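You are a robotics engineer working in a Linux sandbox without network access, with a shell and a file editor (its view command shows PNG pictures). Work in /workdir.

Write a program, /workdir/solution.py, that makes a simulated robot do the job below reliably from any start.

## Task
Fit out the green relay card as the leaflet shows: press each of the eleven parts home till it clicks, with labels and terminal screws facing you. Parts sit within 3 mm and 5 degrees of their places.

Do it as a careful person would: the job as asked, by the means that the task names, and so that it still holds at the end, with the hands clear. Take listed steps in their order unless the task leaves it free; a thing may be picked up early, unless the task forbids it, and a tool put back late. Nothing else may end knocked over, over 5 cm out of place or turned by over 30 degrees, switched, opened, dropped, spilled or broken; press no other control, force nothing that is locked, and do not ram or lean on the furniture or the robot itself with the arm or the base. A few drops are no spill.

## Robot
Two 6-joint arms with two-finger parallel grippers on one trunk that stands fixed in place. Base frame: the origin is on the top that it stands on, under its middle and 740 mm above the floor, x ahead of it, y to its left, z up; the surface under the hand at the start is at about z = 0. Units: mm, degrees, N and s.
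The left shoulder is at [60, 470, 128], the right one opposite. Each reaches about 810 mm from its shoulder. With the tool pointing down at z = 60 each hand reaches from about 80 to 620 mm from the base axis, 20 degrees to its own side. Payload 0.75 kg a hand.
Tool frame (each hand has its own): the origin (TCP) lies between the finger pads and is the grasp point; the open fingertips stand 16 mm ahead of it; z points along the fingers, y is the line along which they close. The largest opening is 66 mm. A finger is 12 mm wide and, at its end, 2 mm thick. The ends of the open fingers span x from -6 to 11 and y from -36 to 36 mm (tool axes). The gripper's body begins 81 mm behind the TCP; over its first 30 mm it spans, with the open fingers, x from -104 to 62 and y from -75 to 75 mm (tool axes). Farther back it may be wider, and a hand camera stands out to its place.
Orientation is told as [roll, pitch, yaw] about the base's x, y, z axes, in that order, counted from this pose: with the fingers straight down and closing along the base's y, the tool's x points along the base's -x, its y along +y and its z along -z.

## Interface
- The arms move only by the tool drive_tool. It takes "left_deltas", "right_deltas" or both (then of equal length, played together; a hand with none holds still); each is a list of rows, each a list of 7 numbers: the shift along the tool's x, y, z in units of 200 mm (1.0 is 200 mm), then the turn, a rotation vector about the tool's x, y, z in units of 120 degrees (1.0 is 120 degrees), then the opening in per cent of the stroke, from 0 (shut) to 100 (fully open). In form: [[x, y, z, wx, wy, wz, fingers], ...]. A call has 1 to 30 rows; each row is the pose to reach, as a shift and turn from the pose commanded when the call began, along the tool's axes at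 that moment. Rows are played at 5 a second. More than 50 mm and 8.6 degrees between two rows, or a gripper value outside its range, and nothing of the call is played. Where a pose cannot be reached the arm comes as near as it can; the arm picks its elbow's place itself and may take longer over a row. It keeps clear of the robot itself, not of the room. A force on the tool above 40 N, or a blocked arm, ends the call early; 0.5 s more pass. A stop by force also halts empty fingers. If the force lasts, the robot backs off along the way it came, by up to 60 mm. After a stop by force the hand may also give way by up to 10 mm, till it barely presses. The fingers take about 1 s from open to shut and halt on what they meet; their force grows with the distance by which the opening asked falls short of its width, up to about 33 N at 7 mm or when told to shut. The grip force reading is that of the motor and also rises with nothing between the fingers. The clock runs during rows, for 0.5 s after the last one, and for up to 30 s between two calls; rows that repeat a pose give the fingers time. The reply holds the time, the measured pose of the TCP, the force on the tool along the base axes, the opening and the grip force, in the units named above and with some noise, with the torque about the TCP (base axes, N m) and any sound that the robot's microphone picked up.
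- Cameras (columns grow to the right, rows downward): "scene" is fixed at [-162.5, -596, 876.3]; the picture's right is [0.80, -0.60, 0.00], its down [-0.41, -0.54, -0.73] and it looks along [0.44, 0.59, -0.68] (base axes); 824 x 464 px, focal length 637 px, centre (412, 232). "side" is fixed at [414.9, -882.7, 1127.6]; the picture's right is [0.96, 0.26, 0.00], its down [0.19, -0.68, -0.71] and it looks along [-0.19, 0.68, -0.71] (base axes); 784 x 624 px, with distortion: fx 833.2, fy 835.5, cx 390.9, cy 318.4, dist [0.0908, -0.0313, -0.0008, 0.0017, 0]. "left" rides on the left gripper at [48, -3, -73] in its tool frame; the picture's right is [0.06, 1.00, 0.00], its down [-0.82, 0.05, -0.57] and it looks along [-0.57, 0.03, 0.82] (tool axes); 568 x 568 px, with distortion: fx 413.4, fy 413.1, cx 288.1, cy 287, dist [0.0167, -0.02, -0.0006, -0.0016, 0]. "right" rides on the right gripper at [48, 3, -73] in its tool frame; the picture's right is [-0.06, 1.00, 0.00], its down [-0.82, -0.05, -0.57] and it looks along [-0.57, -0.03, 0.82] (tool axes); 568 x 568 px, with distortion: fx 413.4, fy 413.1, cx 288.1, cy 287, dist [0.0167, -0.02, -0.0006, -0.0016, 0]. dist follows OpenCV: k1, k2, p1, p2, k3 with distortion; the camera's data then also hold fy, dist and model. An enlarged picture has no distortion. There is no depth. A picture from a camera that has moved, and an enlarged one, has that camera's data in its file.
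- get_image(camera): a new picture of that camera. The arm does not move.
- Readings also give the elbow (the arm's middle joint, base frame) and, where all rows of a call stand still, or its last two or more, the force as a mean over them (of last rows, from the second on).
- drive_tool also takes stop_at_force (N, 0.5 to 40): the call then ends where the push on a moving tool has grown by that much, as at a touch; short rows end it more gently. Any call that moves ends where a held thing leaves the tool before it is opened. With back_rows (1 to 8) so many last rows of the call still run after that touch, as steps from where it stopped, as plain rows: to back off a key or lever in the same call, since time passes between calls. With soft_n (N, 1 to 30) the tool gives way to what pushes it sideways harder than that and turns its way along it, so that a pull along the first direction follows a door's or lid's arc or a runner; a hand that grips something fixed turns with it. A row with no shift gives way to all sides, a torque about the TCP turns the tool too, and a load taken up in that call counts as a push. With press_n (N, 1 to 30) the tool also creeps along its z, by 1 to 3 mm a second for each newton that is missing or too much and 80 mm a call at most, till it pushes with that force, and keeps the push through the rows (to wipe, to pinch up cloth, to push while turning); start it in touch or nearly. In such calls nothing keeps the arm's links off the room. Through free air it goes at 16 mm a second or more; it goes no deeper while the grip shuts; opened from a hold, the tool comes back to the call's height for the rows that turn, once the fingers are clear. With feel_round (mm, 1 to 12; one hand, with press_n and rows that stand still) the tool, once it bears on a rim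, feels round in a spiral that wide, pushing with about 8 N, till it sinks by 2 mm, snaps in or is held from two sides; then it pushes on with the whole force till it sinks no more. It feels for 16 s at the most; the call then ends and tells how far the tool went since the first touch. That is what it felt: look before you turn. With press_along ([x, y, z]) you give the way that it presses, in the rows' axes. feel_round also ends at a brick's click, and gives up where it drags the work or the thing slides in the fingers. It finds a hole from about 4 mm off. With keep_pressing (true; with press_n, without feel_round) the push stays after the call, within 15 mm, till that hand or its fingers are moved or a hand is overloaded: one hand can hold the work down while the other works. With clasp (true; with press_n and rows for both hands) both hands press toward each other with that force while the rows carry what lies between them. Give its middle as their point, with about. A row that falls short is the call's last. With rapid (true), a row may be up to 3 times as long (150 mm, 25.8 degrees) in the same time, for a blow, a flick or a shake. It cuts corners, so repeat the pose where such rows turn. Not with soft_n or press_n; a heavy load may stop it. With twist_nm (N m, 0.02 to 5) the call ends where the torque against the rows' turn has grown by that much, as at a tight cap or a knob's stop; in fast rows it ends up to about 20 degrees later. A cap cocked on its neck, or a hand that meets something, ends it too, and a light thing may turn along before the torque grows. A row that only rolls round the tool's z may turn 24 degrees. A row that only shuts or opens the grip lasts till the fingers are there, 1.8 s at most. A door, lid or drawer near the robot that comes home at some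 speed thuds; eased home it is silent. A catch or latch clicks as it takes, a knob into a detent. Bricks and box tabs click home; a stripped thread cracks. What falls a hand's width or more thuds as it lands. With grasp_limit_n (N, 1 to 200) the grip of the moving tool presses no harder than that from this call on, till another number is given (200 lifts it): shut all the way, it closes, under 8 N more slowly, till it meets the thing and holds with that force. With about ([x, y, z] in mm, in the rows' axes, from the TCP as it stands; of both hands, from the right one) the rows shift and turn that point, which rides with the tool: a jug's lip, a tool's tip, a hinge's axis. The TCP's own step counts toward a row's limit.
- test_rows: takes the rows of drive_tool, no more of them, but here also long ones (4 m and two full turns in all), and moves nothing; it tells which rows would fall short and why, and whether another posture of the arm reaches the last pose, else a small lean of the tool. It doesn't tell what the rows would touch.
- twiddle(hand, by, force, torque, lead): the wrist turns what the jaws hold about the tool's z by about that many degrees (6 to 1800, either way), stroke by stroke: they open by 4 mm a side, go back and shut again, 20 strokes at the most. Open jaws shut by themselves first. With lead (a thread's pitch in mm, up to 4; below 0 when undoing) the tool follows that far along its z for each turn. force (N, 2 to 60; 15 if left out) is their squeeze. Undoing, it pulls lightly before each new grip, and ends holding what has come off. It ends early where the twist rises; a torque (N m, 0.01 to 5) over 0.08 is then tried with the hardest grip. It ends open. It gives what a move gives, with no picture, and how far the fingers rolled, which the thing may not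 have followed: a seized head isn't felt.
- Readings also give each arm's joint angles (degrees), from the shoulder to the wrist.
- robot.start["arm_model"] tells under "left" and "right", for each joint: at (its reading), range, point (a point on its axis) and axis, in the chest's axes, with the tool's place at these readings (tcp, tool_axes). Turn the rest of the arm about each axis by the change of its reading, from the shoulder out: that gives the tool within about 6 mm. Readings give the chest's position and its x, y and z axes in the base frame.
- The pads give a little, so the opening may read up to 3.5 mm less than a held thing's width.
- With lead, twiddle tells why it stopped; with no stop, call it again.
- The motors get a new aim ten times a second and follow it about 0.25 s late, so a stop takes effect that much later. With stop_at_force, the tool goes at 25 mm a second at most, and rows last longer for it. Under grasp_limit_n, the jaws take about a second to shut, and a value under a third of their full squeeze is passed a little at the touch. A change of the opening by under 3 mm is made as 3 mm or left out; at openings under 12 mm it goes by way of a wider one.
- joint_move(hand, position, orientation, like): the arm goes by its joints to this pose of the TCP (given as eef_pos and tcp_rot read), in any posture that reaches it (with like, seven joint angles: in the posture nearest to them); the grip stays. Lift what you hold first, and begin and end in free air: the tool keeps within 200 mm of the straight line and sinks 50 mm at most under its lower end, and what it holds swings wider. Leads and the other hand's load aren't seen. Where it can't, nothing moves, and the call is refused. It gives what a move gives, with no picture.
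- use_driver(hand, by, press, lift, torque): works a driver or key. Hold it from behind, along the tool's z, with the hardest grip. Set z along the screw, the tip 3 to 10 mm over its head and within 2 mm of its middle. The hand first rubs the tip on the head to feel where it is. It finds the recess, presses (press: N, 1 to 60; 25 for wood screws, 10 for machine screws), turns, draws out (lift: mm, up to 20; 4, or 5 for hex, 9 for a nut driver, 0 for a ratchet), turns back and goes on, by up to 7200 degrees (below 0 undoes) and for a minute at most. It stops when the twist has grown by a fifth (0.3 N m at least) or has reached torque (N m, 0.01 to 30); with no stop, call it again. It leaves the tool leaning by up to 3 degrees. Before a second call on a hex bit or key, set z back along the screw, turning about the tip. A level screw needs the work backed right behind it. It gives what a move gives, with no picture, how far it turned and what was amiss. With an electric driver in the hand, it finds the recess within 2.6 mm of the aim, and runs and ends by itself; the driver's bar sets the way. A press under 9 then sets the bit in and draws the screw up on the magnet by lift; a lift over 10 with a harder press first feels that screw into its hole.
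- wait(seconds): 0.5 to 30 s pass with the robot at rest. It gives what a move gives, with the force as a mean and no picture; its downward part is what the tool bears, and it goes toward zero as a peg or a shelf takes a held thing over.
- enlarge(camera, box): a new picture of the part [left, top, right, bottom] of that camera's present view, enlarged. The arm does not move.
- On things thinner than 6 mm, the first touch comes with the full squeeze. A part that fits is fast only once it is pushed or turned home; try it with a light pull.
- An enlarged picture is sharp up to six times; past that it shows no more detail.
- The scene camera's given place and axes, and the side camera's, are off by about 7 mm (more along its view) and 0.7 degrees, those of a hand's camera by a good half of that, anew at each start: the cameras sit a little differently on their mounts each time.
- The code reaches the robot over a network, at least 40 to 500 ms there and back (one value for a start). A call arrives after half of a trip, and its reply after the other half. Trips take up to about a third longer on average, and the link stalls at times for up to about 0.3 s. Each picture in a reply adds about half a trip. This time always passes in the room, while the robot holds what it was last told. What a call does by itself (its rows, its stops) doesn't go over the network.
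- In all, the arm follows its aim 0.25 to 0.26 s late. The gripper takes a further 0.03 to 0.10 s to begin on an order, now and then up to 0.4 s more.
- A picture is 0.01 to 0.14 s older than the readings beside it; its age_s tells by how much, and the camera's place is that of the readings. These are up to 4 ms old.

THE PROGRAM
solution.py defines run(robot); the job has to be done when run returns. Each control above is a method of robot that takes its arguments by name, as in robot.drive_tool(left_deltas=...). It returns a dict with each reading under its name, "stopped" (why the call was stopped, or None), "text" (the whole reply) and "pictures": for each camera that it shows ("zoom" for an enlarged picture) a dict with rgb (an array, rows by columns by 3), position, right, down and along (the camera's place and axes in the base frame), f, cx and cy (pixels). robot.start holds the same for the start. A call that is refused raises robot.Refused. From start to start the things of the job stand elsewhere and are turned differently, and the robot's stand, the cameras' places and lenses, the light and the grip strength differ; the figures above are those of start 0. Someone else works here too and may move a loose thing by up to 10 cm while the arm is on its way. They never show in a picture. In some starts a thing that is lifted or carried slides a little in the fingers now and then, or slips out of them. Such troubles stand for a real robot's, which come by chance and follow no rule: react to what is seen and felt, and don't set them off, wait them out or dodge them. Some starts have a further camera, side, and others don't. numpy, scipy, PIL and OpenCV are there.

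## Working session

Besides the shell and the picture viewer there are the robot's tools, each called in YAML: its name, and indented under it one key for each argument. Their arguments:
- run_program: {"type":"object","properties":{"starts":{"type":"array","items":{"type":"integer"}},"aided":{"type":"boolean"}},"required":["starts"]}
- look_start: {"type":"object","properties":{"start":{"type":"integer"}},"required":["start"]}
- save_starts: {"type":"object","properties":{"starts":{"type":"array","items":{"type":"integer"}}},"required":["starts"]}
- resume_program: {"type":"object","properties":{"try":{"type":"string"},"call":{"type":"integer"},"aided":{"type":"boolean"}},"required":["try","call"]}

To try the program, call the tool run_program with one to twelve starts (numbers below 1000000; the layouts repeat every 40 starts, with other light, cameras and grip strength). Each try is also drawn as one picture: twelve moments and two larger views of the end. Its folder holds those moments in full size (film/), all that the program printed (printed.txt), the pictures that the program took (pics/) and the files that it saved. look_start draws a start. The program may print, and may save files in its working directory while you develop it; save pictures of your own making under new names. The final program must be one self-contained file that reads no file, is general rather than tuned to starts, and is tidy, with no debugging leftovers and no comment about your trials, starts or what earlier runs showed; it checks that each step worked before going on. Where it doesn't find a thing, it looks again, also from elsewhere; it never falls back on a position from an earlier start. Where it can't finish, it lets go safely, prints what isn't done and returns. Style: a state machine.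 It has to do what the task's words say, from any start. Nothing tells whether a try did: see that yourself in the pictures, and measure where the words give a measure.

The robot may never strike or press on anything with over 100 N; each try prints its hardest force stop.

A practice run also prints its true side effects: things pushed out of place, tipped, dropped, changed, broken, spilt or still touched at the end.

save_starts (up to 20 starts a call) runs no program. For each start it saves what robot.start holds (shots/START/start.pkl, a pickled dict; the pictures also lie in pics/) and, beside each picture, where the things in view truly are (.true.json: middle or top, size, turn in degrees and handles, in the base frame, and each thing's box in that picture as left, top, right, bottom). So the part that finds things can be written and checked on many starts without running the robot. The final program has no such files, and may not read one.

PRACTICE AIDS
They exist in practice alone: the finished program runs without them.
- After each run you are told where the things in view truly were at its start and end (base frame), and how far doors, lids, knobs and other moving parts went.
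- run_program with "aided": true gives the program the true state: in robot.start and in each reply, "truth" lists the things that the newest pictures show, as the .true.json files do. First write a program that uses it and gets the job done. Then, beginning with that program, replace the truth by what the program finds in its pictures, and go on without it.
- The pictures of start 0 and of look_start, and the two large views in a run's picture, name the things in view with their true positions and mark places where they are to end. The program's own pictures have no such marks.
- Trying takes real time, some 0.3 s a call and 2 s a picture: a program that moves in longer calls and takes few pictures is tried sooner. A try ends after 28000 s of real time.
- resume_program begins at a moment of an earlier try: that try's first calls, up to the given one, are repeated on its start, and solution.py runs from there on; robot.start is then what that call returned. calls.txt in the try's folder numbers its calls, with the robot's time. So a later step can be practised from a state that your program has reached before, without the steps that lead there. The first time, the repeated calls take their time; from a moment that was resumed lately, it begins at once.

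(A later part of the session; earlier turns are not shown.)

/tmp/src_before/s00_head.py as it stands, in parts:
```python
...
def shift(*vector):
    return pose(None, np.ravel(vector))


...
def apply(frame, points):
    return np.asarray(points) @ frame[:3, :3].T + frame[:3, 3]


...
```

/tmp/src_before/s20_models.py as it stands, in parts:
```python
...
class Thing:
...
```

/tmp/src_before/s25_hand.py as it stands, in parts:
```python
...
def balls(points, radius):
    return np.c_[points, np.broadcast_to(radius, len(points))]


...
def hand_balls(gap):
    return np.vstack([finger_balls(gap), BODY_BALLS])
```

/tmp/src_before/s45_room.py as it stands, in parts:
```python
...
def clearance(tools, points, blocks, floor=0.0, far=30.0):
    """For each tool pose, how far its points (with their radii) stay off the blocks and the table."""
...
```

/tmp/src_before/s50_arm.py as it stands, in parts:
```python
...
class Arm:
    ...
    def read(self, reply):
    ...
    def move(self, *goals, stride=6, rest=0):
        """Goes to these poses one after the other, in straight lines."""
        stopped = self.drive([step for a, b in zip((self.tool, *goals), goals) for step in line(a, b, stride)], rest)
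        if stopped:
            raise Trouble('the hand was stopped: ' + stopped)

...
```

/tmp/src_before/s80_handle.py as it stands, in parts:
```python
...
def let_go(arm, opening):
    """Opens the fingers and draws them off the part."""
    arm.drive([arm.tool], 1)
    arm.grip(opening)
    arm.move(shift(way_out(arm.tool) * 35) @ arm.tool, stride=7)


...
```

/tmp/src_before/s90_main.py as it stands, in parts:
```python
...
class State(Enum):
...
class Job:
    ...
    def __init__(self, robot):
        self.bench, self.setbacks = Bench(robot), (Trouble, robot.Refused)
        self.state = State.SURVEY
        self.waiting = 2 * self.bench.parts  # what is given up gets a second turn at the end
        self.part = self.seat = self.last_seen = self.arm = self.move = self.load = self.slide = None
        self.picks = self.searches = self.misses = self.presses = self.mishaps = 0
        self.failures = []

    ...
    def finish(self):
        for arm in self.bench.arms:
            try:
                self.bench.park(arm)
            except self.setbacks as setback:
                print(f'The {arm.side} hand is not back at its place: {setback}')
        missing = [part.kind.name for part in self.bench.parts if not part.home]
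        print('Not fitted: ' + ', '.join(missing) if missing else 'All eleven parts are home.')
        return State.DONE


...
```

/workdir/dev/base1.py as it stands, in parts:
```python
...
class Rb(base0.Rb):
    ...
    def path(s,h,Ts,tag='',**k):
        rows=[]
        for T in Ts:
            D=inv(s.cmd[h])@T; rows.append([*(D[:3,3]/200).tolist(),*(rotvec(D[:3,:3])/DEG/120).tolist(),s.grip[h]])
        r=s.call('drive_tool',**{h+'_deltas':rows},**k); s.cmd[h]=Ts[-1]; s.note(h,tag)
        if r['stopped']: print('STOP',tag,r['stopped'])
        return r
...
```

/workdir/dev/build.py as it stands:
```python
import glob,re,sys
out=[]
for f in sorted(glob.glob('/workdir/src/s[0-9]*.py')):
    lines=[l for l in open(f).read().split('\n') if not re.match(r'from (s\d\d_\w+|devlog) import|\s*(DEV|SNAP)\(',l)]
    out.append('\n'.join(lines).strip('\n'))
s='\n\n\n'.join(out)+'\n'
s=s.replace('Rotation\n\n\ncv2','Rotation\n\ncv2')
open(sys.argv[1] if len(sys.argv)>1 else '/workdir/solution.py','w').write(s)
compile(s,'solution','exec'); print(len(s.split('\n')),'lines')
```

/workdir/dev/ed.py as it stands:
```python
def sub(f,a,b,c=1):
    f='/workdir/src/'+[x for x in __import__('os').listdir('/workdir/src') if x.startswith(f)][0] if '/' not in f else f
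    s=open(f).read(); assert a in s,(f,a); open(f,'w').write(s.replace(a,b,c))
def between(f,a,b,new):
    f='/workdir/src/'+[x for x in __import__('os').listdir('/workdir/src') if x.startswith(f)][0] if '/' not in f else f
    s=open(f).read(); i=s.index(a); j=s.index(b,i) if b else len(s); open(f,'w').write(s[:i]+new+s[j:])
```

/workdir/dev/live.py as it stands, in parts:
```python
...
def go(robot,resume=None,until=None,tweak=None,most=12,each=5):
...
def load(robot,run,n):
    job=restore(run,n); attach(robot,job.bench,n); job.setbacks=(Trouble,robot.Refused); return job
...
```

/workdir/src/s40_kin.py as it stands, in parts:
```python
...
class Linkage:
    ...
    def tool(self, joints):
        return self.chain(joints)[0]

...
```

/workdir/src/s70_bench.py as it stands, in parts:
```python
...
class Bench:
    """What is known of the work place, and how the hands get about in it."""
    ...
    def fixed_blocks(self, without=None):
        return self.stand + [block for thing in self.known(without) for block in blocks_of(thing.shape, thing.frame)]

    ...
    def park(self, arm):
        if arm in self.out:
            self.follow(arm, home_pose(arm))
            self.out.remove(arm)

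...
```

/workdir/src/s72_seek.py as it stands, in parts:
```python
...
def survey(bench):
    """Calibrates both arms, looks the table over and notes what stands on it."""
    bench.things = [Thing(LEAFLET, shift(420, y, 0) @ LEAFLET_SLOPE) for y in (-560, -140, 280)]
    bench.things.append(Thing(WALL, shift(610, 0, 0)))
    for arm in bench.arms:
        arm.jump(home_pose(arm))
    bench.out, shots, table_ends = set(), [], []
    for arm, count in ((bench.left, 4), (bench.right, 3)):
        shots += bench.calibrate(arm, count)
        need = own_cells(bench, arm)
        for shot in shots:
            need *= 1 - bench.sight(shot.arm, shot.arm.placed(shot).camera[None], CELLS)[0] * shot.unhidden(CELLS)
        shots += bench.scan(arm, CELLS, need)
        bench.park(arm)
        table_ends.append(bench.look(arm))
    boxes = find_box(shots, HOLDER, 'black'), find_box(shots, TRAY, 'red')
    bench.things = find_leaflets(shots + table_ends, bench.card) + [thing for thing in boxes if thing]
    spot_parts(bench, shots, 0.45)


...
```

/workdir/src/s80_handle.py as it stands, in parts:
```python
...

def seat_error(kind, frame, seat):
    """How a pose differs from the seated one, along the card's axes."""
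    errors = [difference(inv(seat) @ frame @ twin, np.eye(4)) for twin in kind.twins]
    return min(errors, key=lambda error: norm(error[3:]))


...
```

```bash
cd /workdir; python dev/build.py; python dev/unused.py; wc solution.py; sed -n 30,187p src/s10_shape.py; sed -n 140,336p src/s30_vision.py
```

```text
2622 lines
never read: [('run', 2618), ('choose', 2485), ('make_room', 2529), ('press', 2553), ('release', 2572), ('verify', 2578), ('press_again', 2585), ('recover', 2590), ('finish', 2607)]
dups []
default never overridden __init__ rounding
default never overridden __init__ drawn
default never overridden __init__ lines
default never overridden __init__ balance
long Counter({120: 1})
[]
  2621  15307 126038 solution.py
        middle = rings.mean((0, 1))
        sides = unit(np.cross(ahead[1:] - rings[:-1], rings[1:] - ahead[:-1]))
        sides *= np.sign(dot(sides, rings[:-1] - middle))[..., None]
        caps = unit(np.cross(rings, ahead).sum(1)[[0, -1]])
        caps *= np.sign(dot(caps, rings[[0, -1], 0] - middle))[..., None]
        return sides, caps[0], caps[1]

    def planes(self):
        sides, bottom, top = self.faces()
        normals = np.vstack([sides.reshape(-1, 3), bottom, top])
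        return np.c_[normals, (self.rings.reshape(-1, 3) @ normals.T).max(0)]

    def edges(self):
        """Rows of start, end and the normals of the two faces that meet there."""
        sides, bottom, top = self.faces()
        rings, count = self.rings, self.rings.shape[1]
        layers = np.concatenate([np.tile(bottom, (1, count, 1)), sides, np.tile(top, (1, count, 1))])
        around = np.stack([rings, np.roll(rings, -1, 1), layers[:-1], layers[1:]], 2)
        if norm(rings[-1, 0] - rings[0, 0]) < 0.1:
            return np.stack([rings[-1], np.roll(rings[-1], -1, 0), sides[0], layers[-1]], 1)
        upward = np.stack([rings[:-1], rings[1:], sides, np.roll(sides, 1, 1)], 2)
        return np.vstack([around.reshape(-1, 4, 3), upward.reshape(-1, 4, 3)])


def rectangle(x, y, width, depth, z):
    return [(x + a * width / 2, y + b * depth / 2, z) for a, b in ((-1, -1), (1, -1), (1, 1), (-1, 1))]


def box(x, y, width, depth, low, high, colour, rounding=0.0, bevels=(0, 0), drawn=True):
    """An upright box, with bevels round its bottom and its top."""
    under, over = bevels
    levels = [(low, under)] * bool(under) + [(low + under, 0), (high - over, 0)] + [(high, over)] * bool(over)
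    return Solid([rectangle(x, y, width - 2 * cut, depth - 2 * cut, z) for z, cut in levels],
                 colour, rounding, drawn)


def cylinder(x, y, radius, low, high, colour, corners=12):
    angles = np.arange(corners) * 2 * np.pi / corners
    return Solid([np.c_[x + radius * np.cos(angles), y + radius * np.sin(angles), np.full(corners, z)]
                  for z in (low, high)], colour)


def patch(outline, z, colour):
    """A flat mark on a level face."""
    return Solid([[(p[0], p[1], level) for p in outline] for level in (z, z + 0.03)], colour)


def loop(corners, width):
    """Thin bright lines round a polygon."""
    return [(a, b, width) for a, b in zip(corners, corners[1:] + corners[:1])]


class Shape:
    """Solids and thin bright lines, for casting rays and for sampling edges."""

    def __init__(self, solids, lines=()):
        self.solids, self.lines = list(solids), list(lines)
        planes = [solid.planes() for solid in self.solids]
        most = max(len(p) for p in planes)
        self.planes = np.array([p[np.arange(most) % len(p)] for p in planes])
        corners = [solid.rings.reshape(-1, 3) for solid in self.solids]
        self.corners = np.vstack(corners)
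        self.low, self.high = self.corners.min(0), self.corners.max(0)
        self.middle, self.radius = (self.low + self.high) / 2, norm(self.high - self.low) / 2
        self.middles = np.array([c.mean(0) for c in corners])
        self.radii = np.array([norm(c - c.mean(0)).max() for c in corners])
        self.colours = np.array([COLOUR[solid.colour] for solid in self.solids] + [UNKNOWN])
        self.opaque = self.colours[:-1] != COLOUR['glass']
        self._samples = {}

    def cast(self, eye, rays, grow=0.0, through_glass=True):
        """Distance, solid (-1 for none) and face normal where each ray first hits."""
        toward = self.middles - eye
        near = dot(toward, toward) - (rays @ toward.T) ** 2 < (self.radii + 2 * grow) ** 2
        ray, solid = np.nonzero(near & self.opaque if through_glass else near)
        normals = self.planes[solid, :, :3]
        slope = np.einsum('nfi,ni->nf', normals, rays[ray]) + 1e-12
        reach = (self.planes[:, :, 3] + grow - self.planes[:, :, :3] @ eye)[solid] / slope
        entries = np.where(slope < 0, reach, -np.inf)
        face, enter = entries.argmax(1), entries.max(1)
        hits = np.flatnonzero((enter < np.where(slope > 0, reach, np.inf).min(1)) & (enter > 0))
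        hits = hits[np.argsort(-enter[hits])]
        distance, owner, normal = np.full(len(rays), np.inf), np.full(len(rays), -1), np.zeros((len(rays), 3))
        distance[ray[hits]], owner[ray[hits]], normal[ray[hits]] = enter[hits], solid[hits], normals[hits, face[hits]]
        return distance, owner, normal

    def edge_table(self):
        """All edges: their geometry, and rows of solid, rounding, line width and flatness."""
        geometry, traits = [], []
        for index, solid in enumerate(self.solids):
            if solid.drawn:
                edges = solid.edges()
                geometry.append(edges)
                traits += [(index, solid.rounding, 0, len(edges) == solid.rings.shape[1])] * len(edges)
        for start, end, width in self.lines:
            geometry.append([[start, end, EZ, -EZ]])
            traits.append((-1, 0, width, False))
        return np.vstack(geometry), np.array(traits, float)

    def edge_samples(self, spacing):
        """Points spread along the edges: the share of its edge's length, and that edge's geometry and traits."""
        spacing = 2 ** (round(2 * np.log2(spacing)) / 2)
        if spacing not in self._samples:
            geometry, traits = self.edge_table()
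            lengths = norm(geometry[:, 1] - geometry[:, 0])
            counts = np.diff(np.r_[0, np.round(np.cumsum(lengths) / spacing)]).astype(int)
            edge = np.repeat(np.arange(len(counts)), counts)
            share = np.concatenate([(np.arange(n) + 0.8) / (n + 0.6) for n in counts])
            self._samples[spacing] = share, geometry[edge], traits[edge]
        return self._samples[spacing]

    def outline(self, eye, up, spacing):
        """The edge points that show from eye, with what lies on either side of them."""
        share, geometry, traits = self.edge_samples(spacing)
        start, end, first, second = geometry.transpose(1, 0, 2)
        points = start + share[:, None] * (end - start)
        rays = unit(points - eye)
        is_line, is_flat = traits[:, 2] > 0, traits[:, 3] > 0
        first_shows, second_shows = (dot(first, rays) < 0) & ~is_flat, dot(second, rays) < 0
        along = unit(end - start)
        keep = np.flatnonzero((first_shows | second_shows | is_line) & (np.abs(dot(along, rays)) < 0.96))
        points, rays, along, is_line = points[keep], rays[keep], along[keep], is_line[keep]
        owner, rounding, width = traits[keep, :3].T
        crease = (first_shows & second_shows)[keep]
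        corner = np.where(is_flat[:, None], first, first + second)[keep]
        outward = unit(np.cross(along, rays))
        outward *= np.where(dot(outward, corner) < 0, -1, 1)[:, None]

        count, depth = len(points), norm(points - eye)
        either_side = np.vstack([points - 0.12 * outward, points + 0.12 * outward])
        distance, hit, normal = self.cast(eye, unit(either_side - eye))
        inside, outside = self.colours[hit[:count]], self.colours[hit[count:]]
        light = normal @ up
        free = np.minimum(distance[:count], distance[count:]) > depth - 1.0
        if is_line.any() and not self.opaque.all():
            free[is_line] &= self.cast(eye, rays[is_line], 0, False)[0] > depth[is_line] - 4.0
        differs = (inside != outside) | (norm(normal[:count] - normal[count:]) > 0.7)
        shown = free & (is_line | (hit[:count] == owner) & differs)
        points = points + rounding[:, None] * (np.where(crease[:, None], unit(corner), outward) - corner)
        return Outline(points, along, outward, inside, outside, light[:count], light[count:], width,
                       crease & ~is_line).only(shown)


@dataclass
class Outline:
    """Edge points of a shape as one camera sees them."""
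    points: np.ndarray
    along: np.ndarray
    outward: np.ndarray
    inside: np.ndarray
    outside: np.ndarray
    light_inside: np.ndarray
    light_outside: np.ndarray
    width: np.ndarray
    crease: np.ndarray

    def only(self, chosen):
        return Outline(*(values[chosen] for values in vars(self).values()))
        merit[lines] = 0.55 * flanks * (0.5 + 0.5 * likeness(logs[lines, 2:-2], COLOUR['white'], 0.0))
    return sharpness, merit


def find_edges(view, frame, outline, reach):
    """Seeks each edge point within reach mm.

    Gives the planes (normals, through the camera) that the edges were seen in, their merit
    and how many mm one search step was.
    """
    to_camera = inv(view.camera) @ frame
    points = apply(to_camera, outline.points)
    planes, merits, grains = np.zeros_like(points), np.zeros(len(points)), np.ones(len(points))
    left = np.ones(len(points), bool)
    for picture in sorted(view.pictures, key=lambda p: -p.f):
        chosen = np.flatnonzero(left & picture.holds(points))
        if not len(chosen):
            continue
        left[chosen] = False
        part, seen = outline.only(chosen), points[chosen]
        at, scale = picture.pixels(seen), picture.f / seen[:, 2]
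        along = unit(picture.pixels(seen + 0.1 * part.along @ to_camera[:3, :3].T) - at)
        across = along[:, ::-1] * (1, -1)
        across *= np.sign(dot(across, picture.pixels(seen + 0.1 * part.outward @ to_camera[:3, :3].T) - at))[:, None]
        span = reach * np.median(scale)
        step = max(1.0, span / 9)
        half_widths = part.width * scale / step / 2
        count = int(max(2.0, span / step) + half_widths.max()) + 2
        offsets = np.arange(-count - 2, count + 3) * step
        grid = (at[:, None, None] + (np.array([-1.5, 0, 1.5]) * step)[:, None, None] * along[:, None, None]
                + offsets[:, None] * across[:, None, None])
        sharpness, merit = edge_scores(picture.sample(grid, step).mean(1), part, half_widths)
        peaks = (sharpness[:, 1:-1] >= sharpness[:, :-2]) & (sharpness[:, 1:-1] > sharpness[:, 2:])
        nearness = np.exp(-0.5 * (offsets[3:-3] / max(span, 2.0)) ** 2)
        best, rows = (merit[:, 1:-1] * peaks * nearness).argmax(1) + 1, np.arange(len(chosen))
        before, top, after = (sharpness[rows, best + k] for k in (-1, 0, 1))
        fine = np.clip(0.5 * (after - before) / np.maximum(2 * top - before - after, 1e-6), -0.5, 0.5)
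        found = at + (offsets[best + 2] + fine * step)[:, None] * across
        planes[chosen] = unit(np.c_[across, -dot(across, found - picture.centre) / picture.f])
        merits[chosen], grains[chosen] = merit[rows, best] * peaks[rows, best - 1], step / scale
    return planes @ view.camera[:3, :3].T, merits, grains


@dataclass
class Fit:
    """A shape's pose as found in a view."""
    frame: np.ndarray
    quality: float = 0.0
    support: float = 0.0
    information: np.ndarray = None


def belief(shifts, turns, axes=None):
    """The weight matrix for a pose that is known within these spreads along these axes."""
    axes = np.kron(np.eye(2), np.eye(3) if axes is None else axes)
    return axes @ np.diag(np.r_[np.broadcast_to(shifts, 3), np.broadcast_to(turns, 3)] ** -2.0) @ axes.T


def fit_shape(views, shape, frame, reaches, spacing, prior, expected=None):
    """Moves a shape's pose till its edges lie on those of the pictures."""
    expected = frame if expected is None else expected
    result = Fit(frame, information=prior)
    for reach in reaches:
        found = []
        for view in views:
            outline = view.outline(shape, frame, max(spacing, 0.7 * reach))
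            planes, merits, grains = find_edges(view, frame, outline, reach)
            found.append((outline.points, planes, planes @ view.camera[:3, 3], merits, grains, outline.crease))
        points, planes, levels, merits, grains, crease = (np.concatenate(column) for column in zip(*found))
        if len(points) < 8:
            return Fit(frame, information=prior)
        noise = np.hypot(0.6 * grains, 0.08) * np.where(crease, 2, 1)
        trust = np.clip((merits - 0.08) / 0.4, 0, 1) ** 2 / noise ** 2 * min(1, max(spacing, 0.7 * reach) / 6)
        for shrink in (1.0, 0.7, 0.5, 0.35, 0.35):
            arms = points @ frame[:3, :3].T
            errors = dot(planes, arms + frame[:3, 3]) - levels
            weights = trust / (1 + (errors / np.maximum(shrink * reach, 0.7 * grains)) ** 2) ** 2
            slopes = np.c_[planes, np.cross(arms, planes)]
            information = (slopes.T * weights) @ slopes + prior
            pull = slopes.T @ (weights * errors) + prior @ difference(frame, expected)
            frame = nudge(frame, -np.linalg.solve(information, pull))
        errors = dot(planes, apply(frame, points)) - levels
        agree = np.clip(merits / 0.45, 0, 1) * np.exp(-0.5 * (errors / np.hypot(0.6 * grains, 0.25)) ** 2)
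        worth = np.where(crease, 0.4, 1)
        result = Fit(frame, agree @ worth / worth.sum(), agree @ worth * max(spacing, 0.7 * reach), information)
    return result


class Window:
    """A part of a picture at a given grain (mm a pixel), for sliding outlines over it."""

    DIRECTIONS = 16

    def __init__(self, view, picture, middle, half, grain):
        self.grain = grain
        sight = middle - view.camera[:3, 3]
        ahead = unit(sight)
        right = unit(np.cross(view.camera[:3, 1], ahead))
        self.camera = pose(np.c_[right, np.cross(ahead, right), ahead], view.camera[:3, 3])
        self.f, self.half = norm(sight) / grain, int(half / grain)
        steps = np.arange(-self.half, self.half + 1)
        points = self.rays(np.stack(np.meshgrid(steps, steps), -1) + self.half) * norm(sight) + self.camera[:3, 3]
        seen = apply(inv(view.camera), points)
        self.rgb = picture.sample(picture.pixels(seen), max(1.0, picture.f / self.f))
        self.logs = np.log(self.rgb + DARK_FLOOR)
        coarse = points[::4, ::4]
        free = view.unhidden(coarse.reshape(-1, 3)).reshape(coarse.shape[:2])
        self.valid = picture.holds(seen, 1) & free.repeat(4, 0).repeat(4, 1)[:len(steps), :len(steps)]
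        self._maps = {}

    def rays(self, pixels):
        """Base-frame directions through these pixels."""
        flat = (pixels - self.half) / self.f
        return unit(np.concatenate([flat, np.ones_like(flat[..., :1])], -1)) @ self.camera[:3, :3].T

    def pixels(self, points):
        seen = apply(inv(self.camera), points)
        return self.half + self.f * seen[..., :2] / seen[..., 2:]

    def map(self, colour, direction):
        """How well each pixel suits a colour (direction -1), its edge, or a bright line (colour -1)."""
        if (colour, direction) not in self._maps:
            if direction < 0:
                values, unseen = likeness(self.logs, colour, 0.3), 0.3
            else:
                values, unseen = self.edge_map(colour, direction), 0.15
            self._maps[colour, direction] = np.where(self.valid, values, unseen).astype(np.float32)
        return self._maps[colour, direction]

    def edge_map(self, colour, direction):
        angle = direction * 2 * np.pi / self.DIRECTIONS
        outward = np.array([np.cos(angle), np.sin(angle)])

        def beside(image, offset):
            return cv2.warpAffine(image, np.c_[np.eye(2), -offset], image.shape[1::-1], borderMode=cv2.BORDER_REPLICATE)

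        key = 'slope', direction % (self.DIRECTIONS // 2)
        if key not in self._maps:
            across, along = (norm(beside(self.logs, way) - beside(self.logs, -way))
                             for way in (outward, outward[::-1] * (1, -1)))
            self._maps[key] = np.maximum(across - 1.2 * along, 0) / (across + 0.14)
        if colour < 0:
            bright = self.logs.mean(-1)
            ridge = np.maximum(bright - np.maximum(beside(bright, 1.7 * outward), beside(bright, -1.7 * outward)), 0)
            values = np.maximum(ridge / (ridge + 0.04), 0.6 * self._maps[key])
        else:
            suits = self.map(colour, -1)
            if colour == COLOUR['black']:
                strongest = self.logs.max(-1)
                darker = cv2.dilate(strongest, np.ones((5, 5))) - strongest
                suits = np.maximum(0.7 * suits, np.clip(darker / 0.5, 0, 0.9))
            values = (self._maps[key] * (0.15 + 0.85 * beside(suits, -1.5 * outward))
                      * (1 - 0.4 * beside(suits, 1.5 * outward)))
        return cv2.GaussianBlur(cv2.dilate(values, np.ones((3, 3))), (0, 0), 0.7)

    def surface(self, shape, frame):
        """A grid of pixels over the shape, and the colour that each should show."""
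        at = self.pixels(apply(frame, shape.corners))
        axes = np.linspace(at.min(0), at.max(0), 13)[1:-1]
        grid = np.stack(np.meshgrid(*axes.T), -1).reshape(-1, 2)
        hit = shape.cast(apply(inv(frame), self.camera[:3, 3]), self.rays(grid) @ frame[:3, :3])[1]
        return grid[hit >= 0], shape.colours[hit[hit >= 0]]

    def slide(self, pixels, colours, directions, weights, span):
        """The weighted mean of the maps under these pixels, for every shift up to span."""
        size = 2 * span + 1
        corners = np.clip(np.round(pixels).astype(int) - span, 0, 2 * self.half + 1 - size)
        total = np.zeros((size, size), np.float32)
        for (u, v), colour, direction, weight in zip(corners.tolist(), colours.tolist(), directions.tolist(),
                                                     weights.tolist()):
            cv2.scaleAdd(self.map(colour, direction)[v:v + size, u:u + size], weight, total, total)
        return total / max(weights.sum(), 1)

    def scores(self, shape, frame, radius):
        """How well the shape suits the picture at every shift up to radius mm."""
        span = int(radius / self.grain)
        outline = shape.outline(apply(inv(frame), self.camera[:3, 3]), frame[2, :3], 3 * self.grain)
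        at = self.pixels(apply(frame, outline.points))
        outward = unit(self.pixels(apply(frame, outline.points + 0.1 * outline.outward)) - at)
        directions = np.round(np.arctan2(outward[:, 1], outward[:, 0]) / (2 * np.pi) * self.DIRECTIONS).astype(int)
        edges = self.slide(at, np.where(outline.width > 0, -1, outline.inside), directions % self.DIRECTIONS,
                           np.where(outline.crease, 0.4, 1.0), span)
        grid, colours = self.surface(shape, frame)
        if not len(grid):
            return edges
        return 0.7 * edges + 0.3 * self.slide(grid, colours, np.full(len(grid), -1), np.ones(len(grid)), span)

    def match(self, shape, frame, radius):
        """The best score within radius mm, and the pose, shifted level, that has it."""
        scores = self.scores(shape, frame, radius)
        _, best, _, place = cv2.minMaxLoc(scores)
        return best, self.shifted(shape, frame, np.array(place) - len(scores) // 2)

    def shifted(self, shape, frame, offset):
        middle, eye = apply(frame, shape.middle), self.camera[:3, 3]
        ray = self.rays(self.pixels(middle) + offset)
        return shift(eye + ray * (middle[2] - eye[2]) / ray[2] - middle) @ frame
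```

```bash
cd /workdir; cat src/s55_calib.py src/s66_detect.py
```

```text
from s50_arm import *


# ---------------------------------------------------------------- calibration

def carry(origin, point, axes):
    """Turns a step about origin, told along axes, into a base-frame step about point."""
    return np.block([[axes, np.cross(axes.T, point - origin).T], [np.zeros((3, 3)), axes]])


class Calibration:
    """Finds the card's pose, the joints' offsets and the cameras' mounts from views of the card."""

    def __init__(self, arms):
        self.arms, self.card, self.sightings, self.mounts = arms, None, [], {}

    def has_mount(self, arm):
        return arm in self.mounts

    def find_mount(self, arm, shot):
        """Places the camera on the hand by where the open fingers show in its picture."""
        fingers = Shape([solid.moved(inv(arm.told_mount)) for solid in finger_shape(FULL_GAP).solids])
        fit = fit_shape([View(np.eye(4), shot.pictures)], fingers, np.eye(4), [10, 8, 6, 4, 2, 1, 1], 1,
                        belief(5, 0.4 * DEG))
        if fit.quality > 0.75:
            arm.mount = arm.told_mount @ inv(fit.frame)
            at_tips = carry(arm.mount[:3, 3], TIP, np.eye(3))
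            self.mounts[arm] = arm.mount, at_tips.T @ belief(0.05, 0.4 * DEG) @ at_tips

    def add(self, shot, fit):
        self.sightings.append((shot.arm, shot.joints, inv(shot.camera) @ fit.frame, np.linalg.inv(fit.information)))
        self.card = fit.frame if self.card is None else self.card
        for _ in range(4):
            self.improve()

    def improve(self):
        size = 6 + 12 * len(self.arms)
        weight, pull = np.zeros((size, size)), np.zeros(size)
        lean = np.cross(EZ, self.card[:3, 2])
        priors = [(np.r_[0, 0, self.card[2, 3], lean], belief((1e3, 1e3, 0.05), (1e-4, 1e-4, 1)))]
        for arm in self.arms:
            mount, trust = self.mounts.get(arm, (arm.told_mount, belief(5, 0.4 * DEG)))
            priors += [(arm.offsets, np.eye(6) / (np.array([1, 1, 1, 3, 3, 4]) * DEG) ** 2),
                       (difference(arm.mount, mount), trust)]
        for index, (miss, trust) in enumerate(priors):
            block = slice(6 * index, 6 * index + 6)
            weight[block, block], pull[block] = trust, trust @ miss
        for arm, joints, seen, spread in self.sightings:
            tool = arm.linkage.tool(joints + arm.offsets)
            camera = tool @ arm.mount
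            card = camera @ seen
            by_joints = arm.linkage.jacobian(joints + arm.offsets, card[:3, 3])
            first = 6 + 12 * self.arms.index(arm)
            slopes = np.zeros((6, size))
            slopes[:, :6] = -np.eye(6)
            slopes[:, first:first + 12] = np.c_[by_joints, carry(camera[:3, 3], card[:3, 3], tool[:3, :3])]
            trust = np.linalg.inv(4 * spread + by_joints @ by_joints.T * (0.03 * DEG) ** 2
                                  + np.linalg.inv(belief(0.15, 0.05 * DEG)))
            miss = difference(card, self.card)
            if sum(other is arm for other, *_ in self.sightings) > 4:
                trust /= 1 + miss @ trust @ miss / 60
            weight += slopes.T @ trust @ slopes
            pull += slopes.T @ trust @ miss
        steps = -np.linalg.solve(weight, pull).reshape(-1, 6)
        self.card = nudge(self.card, steps[0])
        for arm, offsets, mount in zip(self.arms, steps[1::2], steps[2::2]):
            arm.offsets, arm.mount = arm.offsets + offsets, nudge(arm.mount, mount)
from s65_find import *


# ---------------------------------------------------------------- finding parts

LYING = belief((6, 6, 1.5), (1.5 * DEG, 1.5 * DEG, 15 * DEG))
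ANYHOW = belief(10, 15 * DEG)


def among(shot, things, middle, radius):
    """A shot as a view in which these things may hide what lies within radius of middle."""
    eye = shot.camera[:3, 3]
    near = [thing for thing in things
            if norm(np.cross(thing.middle - eye, unit(middle - eye))) < thing.shape.radius + radius]
    return View(shot.camera, shot.pictures, shot.blockers + [(thing.shape, thing.frame, -0.3) for thing in near])


def corner_map(logs, weights, sigma):
    """Where a picture has edges in more than one direction."""
    du, dv = (cv2.Sobel(logs, cv2.CV_32F, *order, scale=1 / 8) for order in ((1, 0), (0, 1)))
    products = np.dstack([dot(du, du), dot(du, dv), dot(dv, dv)])
    energy = products[..., 0] + products[..., 2]
    strong = np.maximum(energy - 4 * np.median(energy), 0) / (energy + 1e-9)
    uu, uv, vv = cv2.split(cv2.GaussianBlur(products * (weights * strong / (energy + 0.003))[..., None], (0, 0), sigma))
    return 4 * (uu + vv - np.hypot(uu - vv, 2 * uv))


class Lookout:
    """Tells where a shot shows something that the known things do not account for."""

    def __init__(self, shot, things):
        self.shot, picture = shot, shot.pictures[0]
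        steps = np.arange(0.5, picture.size[0] - 1, 2)
        grid = np.stack(np.meshgrid(steps, steps), -1)
        self.logs = np.log(picture.sample(grid, 1.4) + DARK_FLOOR)
        rays = unit(np.dstack([(grid - picture.centre) / picture.f, np.ones(grid.shape[:2])])) @ shot.camera[:3, :3].T
        distance = (shot.camera[2, 3] - 10) / np.maximum(-rays[..., 2], 0.01)
        self.rays = rays[1::3, 1::3].copy()
        self.points = np.float32(shot.camera[:3, 3] + rays * distance[..., None])
        self.clearness = np.float32(np.clip((560 - distance) / 400, 0, 1) * -rays[..., 2]) ** 0.3
        self.weights = np.float32(((self.points[..., :2] > TABLE[0]) & (self.points[..., :2] < TABLE[1])).all(-1))
        self.expected = np.full(grid.shape[:2], UNKNOWN, np.uint8)
        for shape, frame, margin in shot.blockers:
            self.blank(Thing(shape, frame), margin + 1)
        for thing in things:
            if thing.shape in (CARD, HOLDER, TRAY):
                self.expected = np.minimum(self.expected, self.render(thing, 0))
            else:
                self.blank(thing, 3 + 0.04 * thing.shape.radius)

    def render(self, thing, margin):
        hit = thing.shape.cast(apply(inv(thing.frame), self.shot.camera[:3, 3]),
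                               self.rays.reshape(-1, 3) @ thing.frame[:3, :3], margin, False)[1]
        return cv2.resize(thing.shape.colours[hit].reshape(self.rays.shape[:2]).astype(np.uint8),
                          self.weights.shape, interpolation=cv2.INTER_NEAREST)

    def blank(self, thing, margin):
        self.weights *= self.render(thing, margin) == UNKNOWN

    def hints(self, kind):
        """Places where a part of this kind may lie: their promise, this shot and the point."""
        if kind.colour:
            alike = likeness(LOG_PALETTE, COLOUR[kind.colour]) > 0.2
            alike[UNKNOWN] = False
        else:
            alike = np.arange(UNKNOWN + 1) < UNKNOWN
        weights = self.weights * (1 - 0.9 * cv2.dilate(alike[self.expected].astype(np.float32), np.ones((7, 7))))
        sigma = 0.3 * kind.shape.radius
        if kind.colour:
            suits = likeness(self.logs, COLOUR[kind.colour], 0.5) ** 2
            promise = cv2.GaussianBlur(suits * weights, (0, 0), sigma) * np.sqrt(np.maximum(
                corner_map(self.logs, self.weights * cv2.dilate(suits, np.ones((5, 5))), sigma), 0))
        else:
            promise = corner_map(self.logs, weights, sigma)
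        size = 2 * int(sigma) + 1
        peaks = (promise == cv2.dilate(promise, np.ones((size, size)))) & (promise > 0.02)
        whole = cv2.GaussianBlur(self.weights, (0, 0), 1.5 * sigma, borderType=cv2.BORDER_CONSTANT)
        promise = promise * self.clearness * whole ** 2
        return [(value, self.shot, point) for value, point in zip(promise[peaks], self.points[peaks])]


def standing(down):
    """Axes that point this direction of a thing straight down."""
    return Rotation.align_vectors([-EZ], [down])[0].as_matrix()


def spread_directions(count):
    heights = (2 * np.arange(count) + 1) / count - 1
    angles = np.arange(count) * np.pi * (3 - np.sqrt(5))
    return np.c_[np.sqrt(1 - heights[:, None] ** 2) * np.c_[np.cos(angles), np.sin(angles)], heights]


def guesses(view, kind, point, radius, downs, floor):
    """The poses, along the line of sight to point, in which a kind's outline suits a view best."""
    shape, eye = kind.shape, view.camera[:3, 3]
    heights = floor + ((shape.corners - shape.middle) @ np.transpose(downs)).max(0)
    middles = eye + np.outer(eye[2] - heights, point - eye) / (eye[2] - point[2])
    grain = max(shape.radius / 28, 0.9 * norm(point - eye) / view.pictures[0].f)
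    window = Window(view, view.pictures[0], middles[heights.argmax()], 1.15 * shape.radius + radius + 3, grain)
    found = []
    for down, middle in zip(downs, middles):
        upright = pose(standing(down)) @ shift(-shape.middle)
        turned = sorted((window.match(shape, pose(rot(EZ * yaw), middle) @ upright, radius)
                         for yaw in np.arange(0, 360, 12) * DEG), key=lambda entry: -entry[0])
        found += [(score - 0.015 * min(rank, 5), frame) for rank, (score, frame) in enumerate(turned)]
    return [frame for _, frame in distinct(kind, found, 7)]


def distinct(kind, ways, count):
    """The best few of these rated poses that differ in how the part is turned."""
    best = []
    for rating, frame in sorted(ways, key=lambda way: -way[0]):
        if len(best) < count and all(kind.gap(frame, other)[1] > 28 * DEG for _, other in best):
            best.append((rating, frame))
    return best


def rated(views, kind, start, prior, showing=4.5):
    """A rating (0 to 1) and the pose for a part fitted to views that should show so many radii of its edges."""
    shape, spacing = kind.shape, kind.shape.radius / 16
    frame = fit_shape(views, shape, start, [4, 3, 2, 1.5], spacing, prior).frame
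    fits = [fit_shape([view], shape, frame, [2.5, 1.5, 0.8], spacing, belief(2, 1.5 * DEG)) for view in views]
    marks = np.array([fit.quality for fit in fits])
    if shape.opaque.any():
        colours = np.array([view.colour_match(shape, fit.frame, kind.colour) for view, fit in zip(views, fits)])
        marks += 0.35 * np.minimum(colours - marks, 1 if kind.colour else 0.1)
    seen = np.array([fit.support / max(fit.quality, 0.01) for fit in fits])
    unusual = 0.08 * (frame[2, 2] < -0.9)
    rating = marks @ seen / max(seen.sum(), showing * shape.radius * len(views)) - unusual
    if len(views) == 1:
        frame = fit_shape(views, shape, fits[0].frame, [1.5, 0.8], spacing, prior, start).frame
    return rating, frame


def readings(views, kind, point, radius, downs, floor=0.0):
    """The ways in which a part may lie near point, with their ratings, the best one first."""
    ways = [rated(views, kind, frame, ANYHOW if floor else LYING)
            for frame in guesses(views[0], kind, point, radius, downs, floor)]
    loose = [rated(views, kind, frame, ANYHOW) for _, frame in distinct(kind, ways, 3)]
    return distinct(kind, ways + [(rating - 0.04, frame) for rating, frame in loose], 4)


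def second_thoughts(views, kind, ways):
    """These ways, and those that the best may have been mistaken for: end for end, or off by a fin or a pole."""
    rating, best = ways[0]
    pivots = [shift(point) for point in apply(best, [kind.shape.middle, kind.holds[0].middle])]
    others = [pivot @ turn(EZ * np.pi) @ inv(pivot) @ best for pivot in pivots if kind.keyed]
    if rating < 0.75:
        for _, frame in ways[:2]:
            others += [settled(kind, frame) @ shift(4 * step) for step in (EX, -EX, EY, -EY)]
    return distinct(kind, ways + [rated(views, kind, frame, LYING) for frame in others], 4)


def settled(kind, frame):
    """A pose tipped onto the side that it nearly lies on."""
    down = min(((frame @ twin)[:3, :3] @ rest for rest in kind.rests() for twin in kind.twins), key=lambda way: way[2])
    middle = shift(apply(frame, kind.shape.middle))
    return middle @ pose(standing(down)) @ inv(middle) @ frame


def best_views(shots, things, middle, radius, count):
    """The views that show a place best."""
    probes = middle + radius * 0.7 * spread_directions(12) * (1, 1, 0.3)
    views = [among(shot, things, middle, radius + 10) for shot in shots]
    worth = np.array([view.colours(probes)[1].mean() ** 2 / norm(view.camera[:3, 3] - middle) for view in views])
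    return [views[index] for index in np.argsort(-worth)[:count] if worth[index] > 0.5 * worth.max()]


def floor_at(things, point):
    """The height of what lies under a point."""
    above = np.r_[point[:2], 60]
    return max([0] + [60 - thing.shape.cast(apply(inv(thing.frame), above), -thing.frame[None, 2, :3])[0][0]
                      for thing in things if thing.shape in (CARD, HOLDER, TRAY)])


def fits_in(kind, frame, blocks):
    """Whether a part could lie there: low down on something, and not inside anything."""
    shape = kind.shape
    points = np.vstack([shape.corners, shape.middle + 0.5 * (shape.corners - shape.middle)])
    core = balls([shape.middle], min(*(shape.high - shape.middle), 7.5))
    return (-9 < clearance(frame, balls(points, 0), blocks)[0] < 9 and clearance(frame, core, blocks)[0] > -6
            and apply(frame, points)[:, 2].min() < 33)


def candidates(lookouts, things, kind, wanted, possible):
    """Where parts of a kind seem to lie, among the possible poses: ratings and poses, the best one first."""
    found, tried = [], []
    radius = kind.shape.radius
    hints = [hint for lookout in lookouts for hint in lookout.hints(kind)]
    for _, shot, point in sorted(hints, key=lambda hint: -hint[0]):
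        eye = shot.camera[:3, 3]
        if any(norm(np.cross(place - eye, unit(point - eye))) < reach for place, reach in tried):
            continue
        view, floor = among(shot, things, point, 2 * radius), 0.7 * floor_at(things, point)
        ways = readings([view], kind, point, 0.75 * radius, kind.rests(), floor)
        middle = apply(ways[0][1], kind.shape.middle)
        views = best_views([lookout.shot for lookout in lookouts], things, middle, radius, 3) or [view]
        if ways[0][0] < 0.6 and len(found) < wanted + 2 and views[0].camera is not view.camera:
            ways = distinct(kind, ways + readings(views[:1], kind, middle, 0.75 * radius, kind.rests(), floor), 3)
        if ways[0][0] > 0.4:
            ways = [rated(views, kind, frame, prior) for _, frame in ways[:3] for prior in (LYING, ANYHOW)]
        found.append(max(((rating * possible(frame), frame) for rating, frame in ways), key=lambda way: way[0]))
        tried.append((middle, 1.1 * radius) if found[-1][0] > 0.62 else (point, 0.5 * radius))
        if sum(rating > 0.76 - 0.02 * len(found) for rating, _ in found) >= wanted or len(found) > 14:
            break
    return sorted(found, key=lambda way: -way[0])
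```

```bash
cd /workdir/dev; cat > _e.py <<'E'
from ed import *
sub('s72','''    bench.things = [Thing(LEAFLET, shift(420''','''    # Till it is seen what stands at the back of the table, the hands keep out of all of it.
    bench.things = [Thing(LEAFLET, shift(420''')
sub('s80','''def seat_error(''','''def put_down_here(bench, arm, load):
    """Lowers what a hand holds onto whatever is below it, and lets it go."""
    points = np.vstack([hand_balls(arm.gap), balls(apply(load.frame, load.shape.corners), 0)])
    tools = np.array([shift(0, 0, -depth) @ arm.tool for depth in np.arange(arm.tool[2, 3] + 1)])
    arm.move(tools[np.argmax(clearance(tools, points, bench.fixed_blocks()) < 1)])
    let_go(arm, arm.gap + 12)


def seat_error(''')
sub('s90','''            try:
                self.bench.park(arm)
''','''            try:
                if self.load and arm is self.arm:
                    put_down_here(self.bench, arm, self.load)
                self.bench.park(arm)
''')
sub('s90','''        self.bench, self.setbacks = Bench(robot), (Trouble, robot.Refused)
        self.state = State.SURVEY
''','''        self.bench, self.state = Bench(robot), State.SURVEY
        self.setbacks = Trouble, robot.Refused, ValueError, cv2.error  # the last two: a picture made no sense
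''')
E
python _e.py; grep -n "== CARRY" ../runs/041_start278/log.txt | head -2; N=$(grep "== CARRY" ../runs/041_start278/log.txt | head -1 | sed -E 's/.*#([0-9]+).*/\1/'); cat > ../solution.py <<E
import sys; sys.path.insert(0,'/workdir/dev')
import live
def tweak(job): job.state=live.State.FINISH
def run(robot): live.go(robot,('041_start278',$N),tweak=tweak)
E
cat ../solution.py
```

```text
29: 267 #91 == CARRY processor module
78: 371 #142 == CARRY red fuse
import sys; sys.path.insert(0,'/workdir/dev')
import live
def tweak(job): job.state=live.State.FINISH
def run(robot): live.go(robot,('041_start278',91),tweak=tweak)
```

resume_program:
  try: "041_start278"
  call: 91

```text
start 278: the program ran to its end; ended at 157 s after 6 calls; force stops 0; side effects: none; picture: runs/042_start278/film.png
truly, at the start (base frame, mm): plug-in relay middle [270.0, 238.0, 21.0], turned 148.0 degrees; plug-in relay middle [422.0, 152.0, 21.0], turned 149.0 degrees; plug-in relay middle [395.0, 336.0, 21.0], turned 21.0 degrees; timer module middle [312.0, 376.0, 24.0], turned -143.0 degrees; processor module middle [85.0, 180.0, 11.0], turned -174.0 degrees; orange terminal block middle [429.0, -26.0, 12.0], turned -106.0 degrees; green terminal block middle [184.0, -59.0, 8.0], turned -152.0 degrees; grey terminal block middle [436.0, -190.0, 12.0], turned 5.0 degrees; red fuse middle [381.0, -203.0, 3.0], turned -144.0 degrees; beige fuse middle [450.0, -277.0, 3.0], turned -93.0 degrees; fuse cover middle [215.0, -151.0, 16.0], turned -82.0 degrees; parts holder middle [360.0, -135.0, 7.0], turned -90.0 degrees; leaflet middle [579.0, 82.0, 133.0], turned -89.0 degrees; scrap tray middle [330.0, -365.0, 15.0], turned -90.0 degrees
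truly, at the end (base frame, mm): plug-in relay middle [270.0, 238.0, 21.0], turned 148.0 degrees; plug-in relay middle [422.0, 152.0, 21.0], turned 149.0 degrees; plug-in relay middle [395.0, 336.0, 21.0], turned 21.0 degrees; timer module middle [312.0, 376.0, 24.0], turned -143.0 degrees; processor module middle [86.0, 181.0, 11.0], turned -174.0 degrees; orange terminal block middle [429.0, -26.0, 12.0], turned -106.0 degrees; green terminal block middle [184.0, -59.0, 8.0], turned -152.0 degrees; grey terminal block middle [436.0, -190.0, 12.0], turned 5.0 degrees; red fuse middle [381.0, -203.0, 3.0], turned -144.0 degrees; beige fuse middle [450.0, -277.0, 3.0], turned -93.0 degrees; fuse cover middle [215.0, -151.0, 16.0], turned -82.0 degrees; scrap tray middle [330.0, -365.0, 15.0], turned -90.0 degrees; clogged element middle [440.0, -440.0, 18.0], turned 90.0 degrees; leaflet middle [591.0, -560.0, 133.0], turned -90.0 degrees; parts holder middle [360.0, -135.0, 7.0], turned -90.0 degrees
Not fitted: processor module, red fuse, beige fuse, fuse cover, relay, relay, relay, timer module, grey terminal block, green terminal block, orange terminal block
```

```bash
cd /workdir; python dev/build.py; python dev/unused.py; cp solution.py dev/cand_043.py; grep -n -E "DEV|SNAP|devlog|open\(|pickle|import " solution.py; python -c "import ast;ast.parse(open('solution.py').read())"; df -h /workdir | tail -1; free -m | head -2
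```

```text
2633 lines
never read: [('run', 2629), ('choose', 2494), ('make_room', 2538), ('press', 2562), ('release', 2581), ('verify', 2587), ('press_again', 2594), ('recover', 2599), ('finish', 2616)]
dups []
default never overridden __init__ rounding
default never overridden __init__ drawn
default never overridden __init__ lines
default never overridden __init__ balance
long Counter({120: 1})
[]
7:import itertools
8:from contextlib import suppress
9:from dataclasses import dataclass, field
10:from enum import Enum, auto
11:from functools import lru_cache, partial
13:import cv2
14:import numpy as np
15:from scipy.spatial import ConvexHull
16:from scipy.spatial.transform import Rotation
/dev/vda        252G   16G   66G  20% /
               total        used        free      shared  buff/cache   available
Mem:            3984         397        3505          13         328        3587
```

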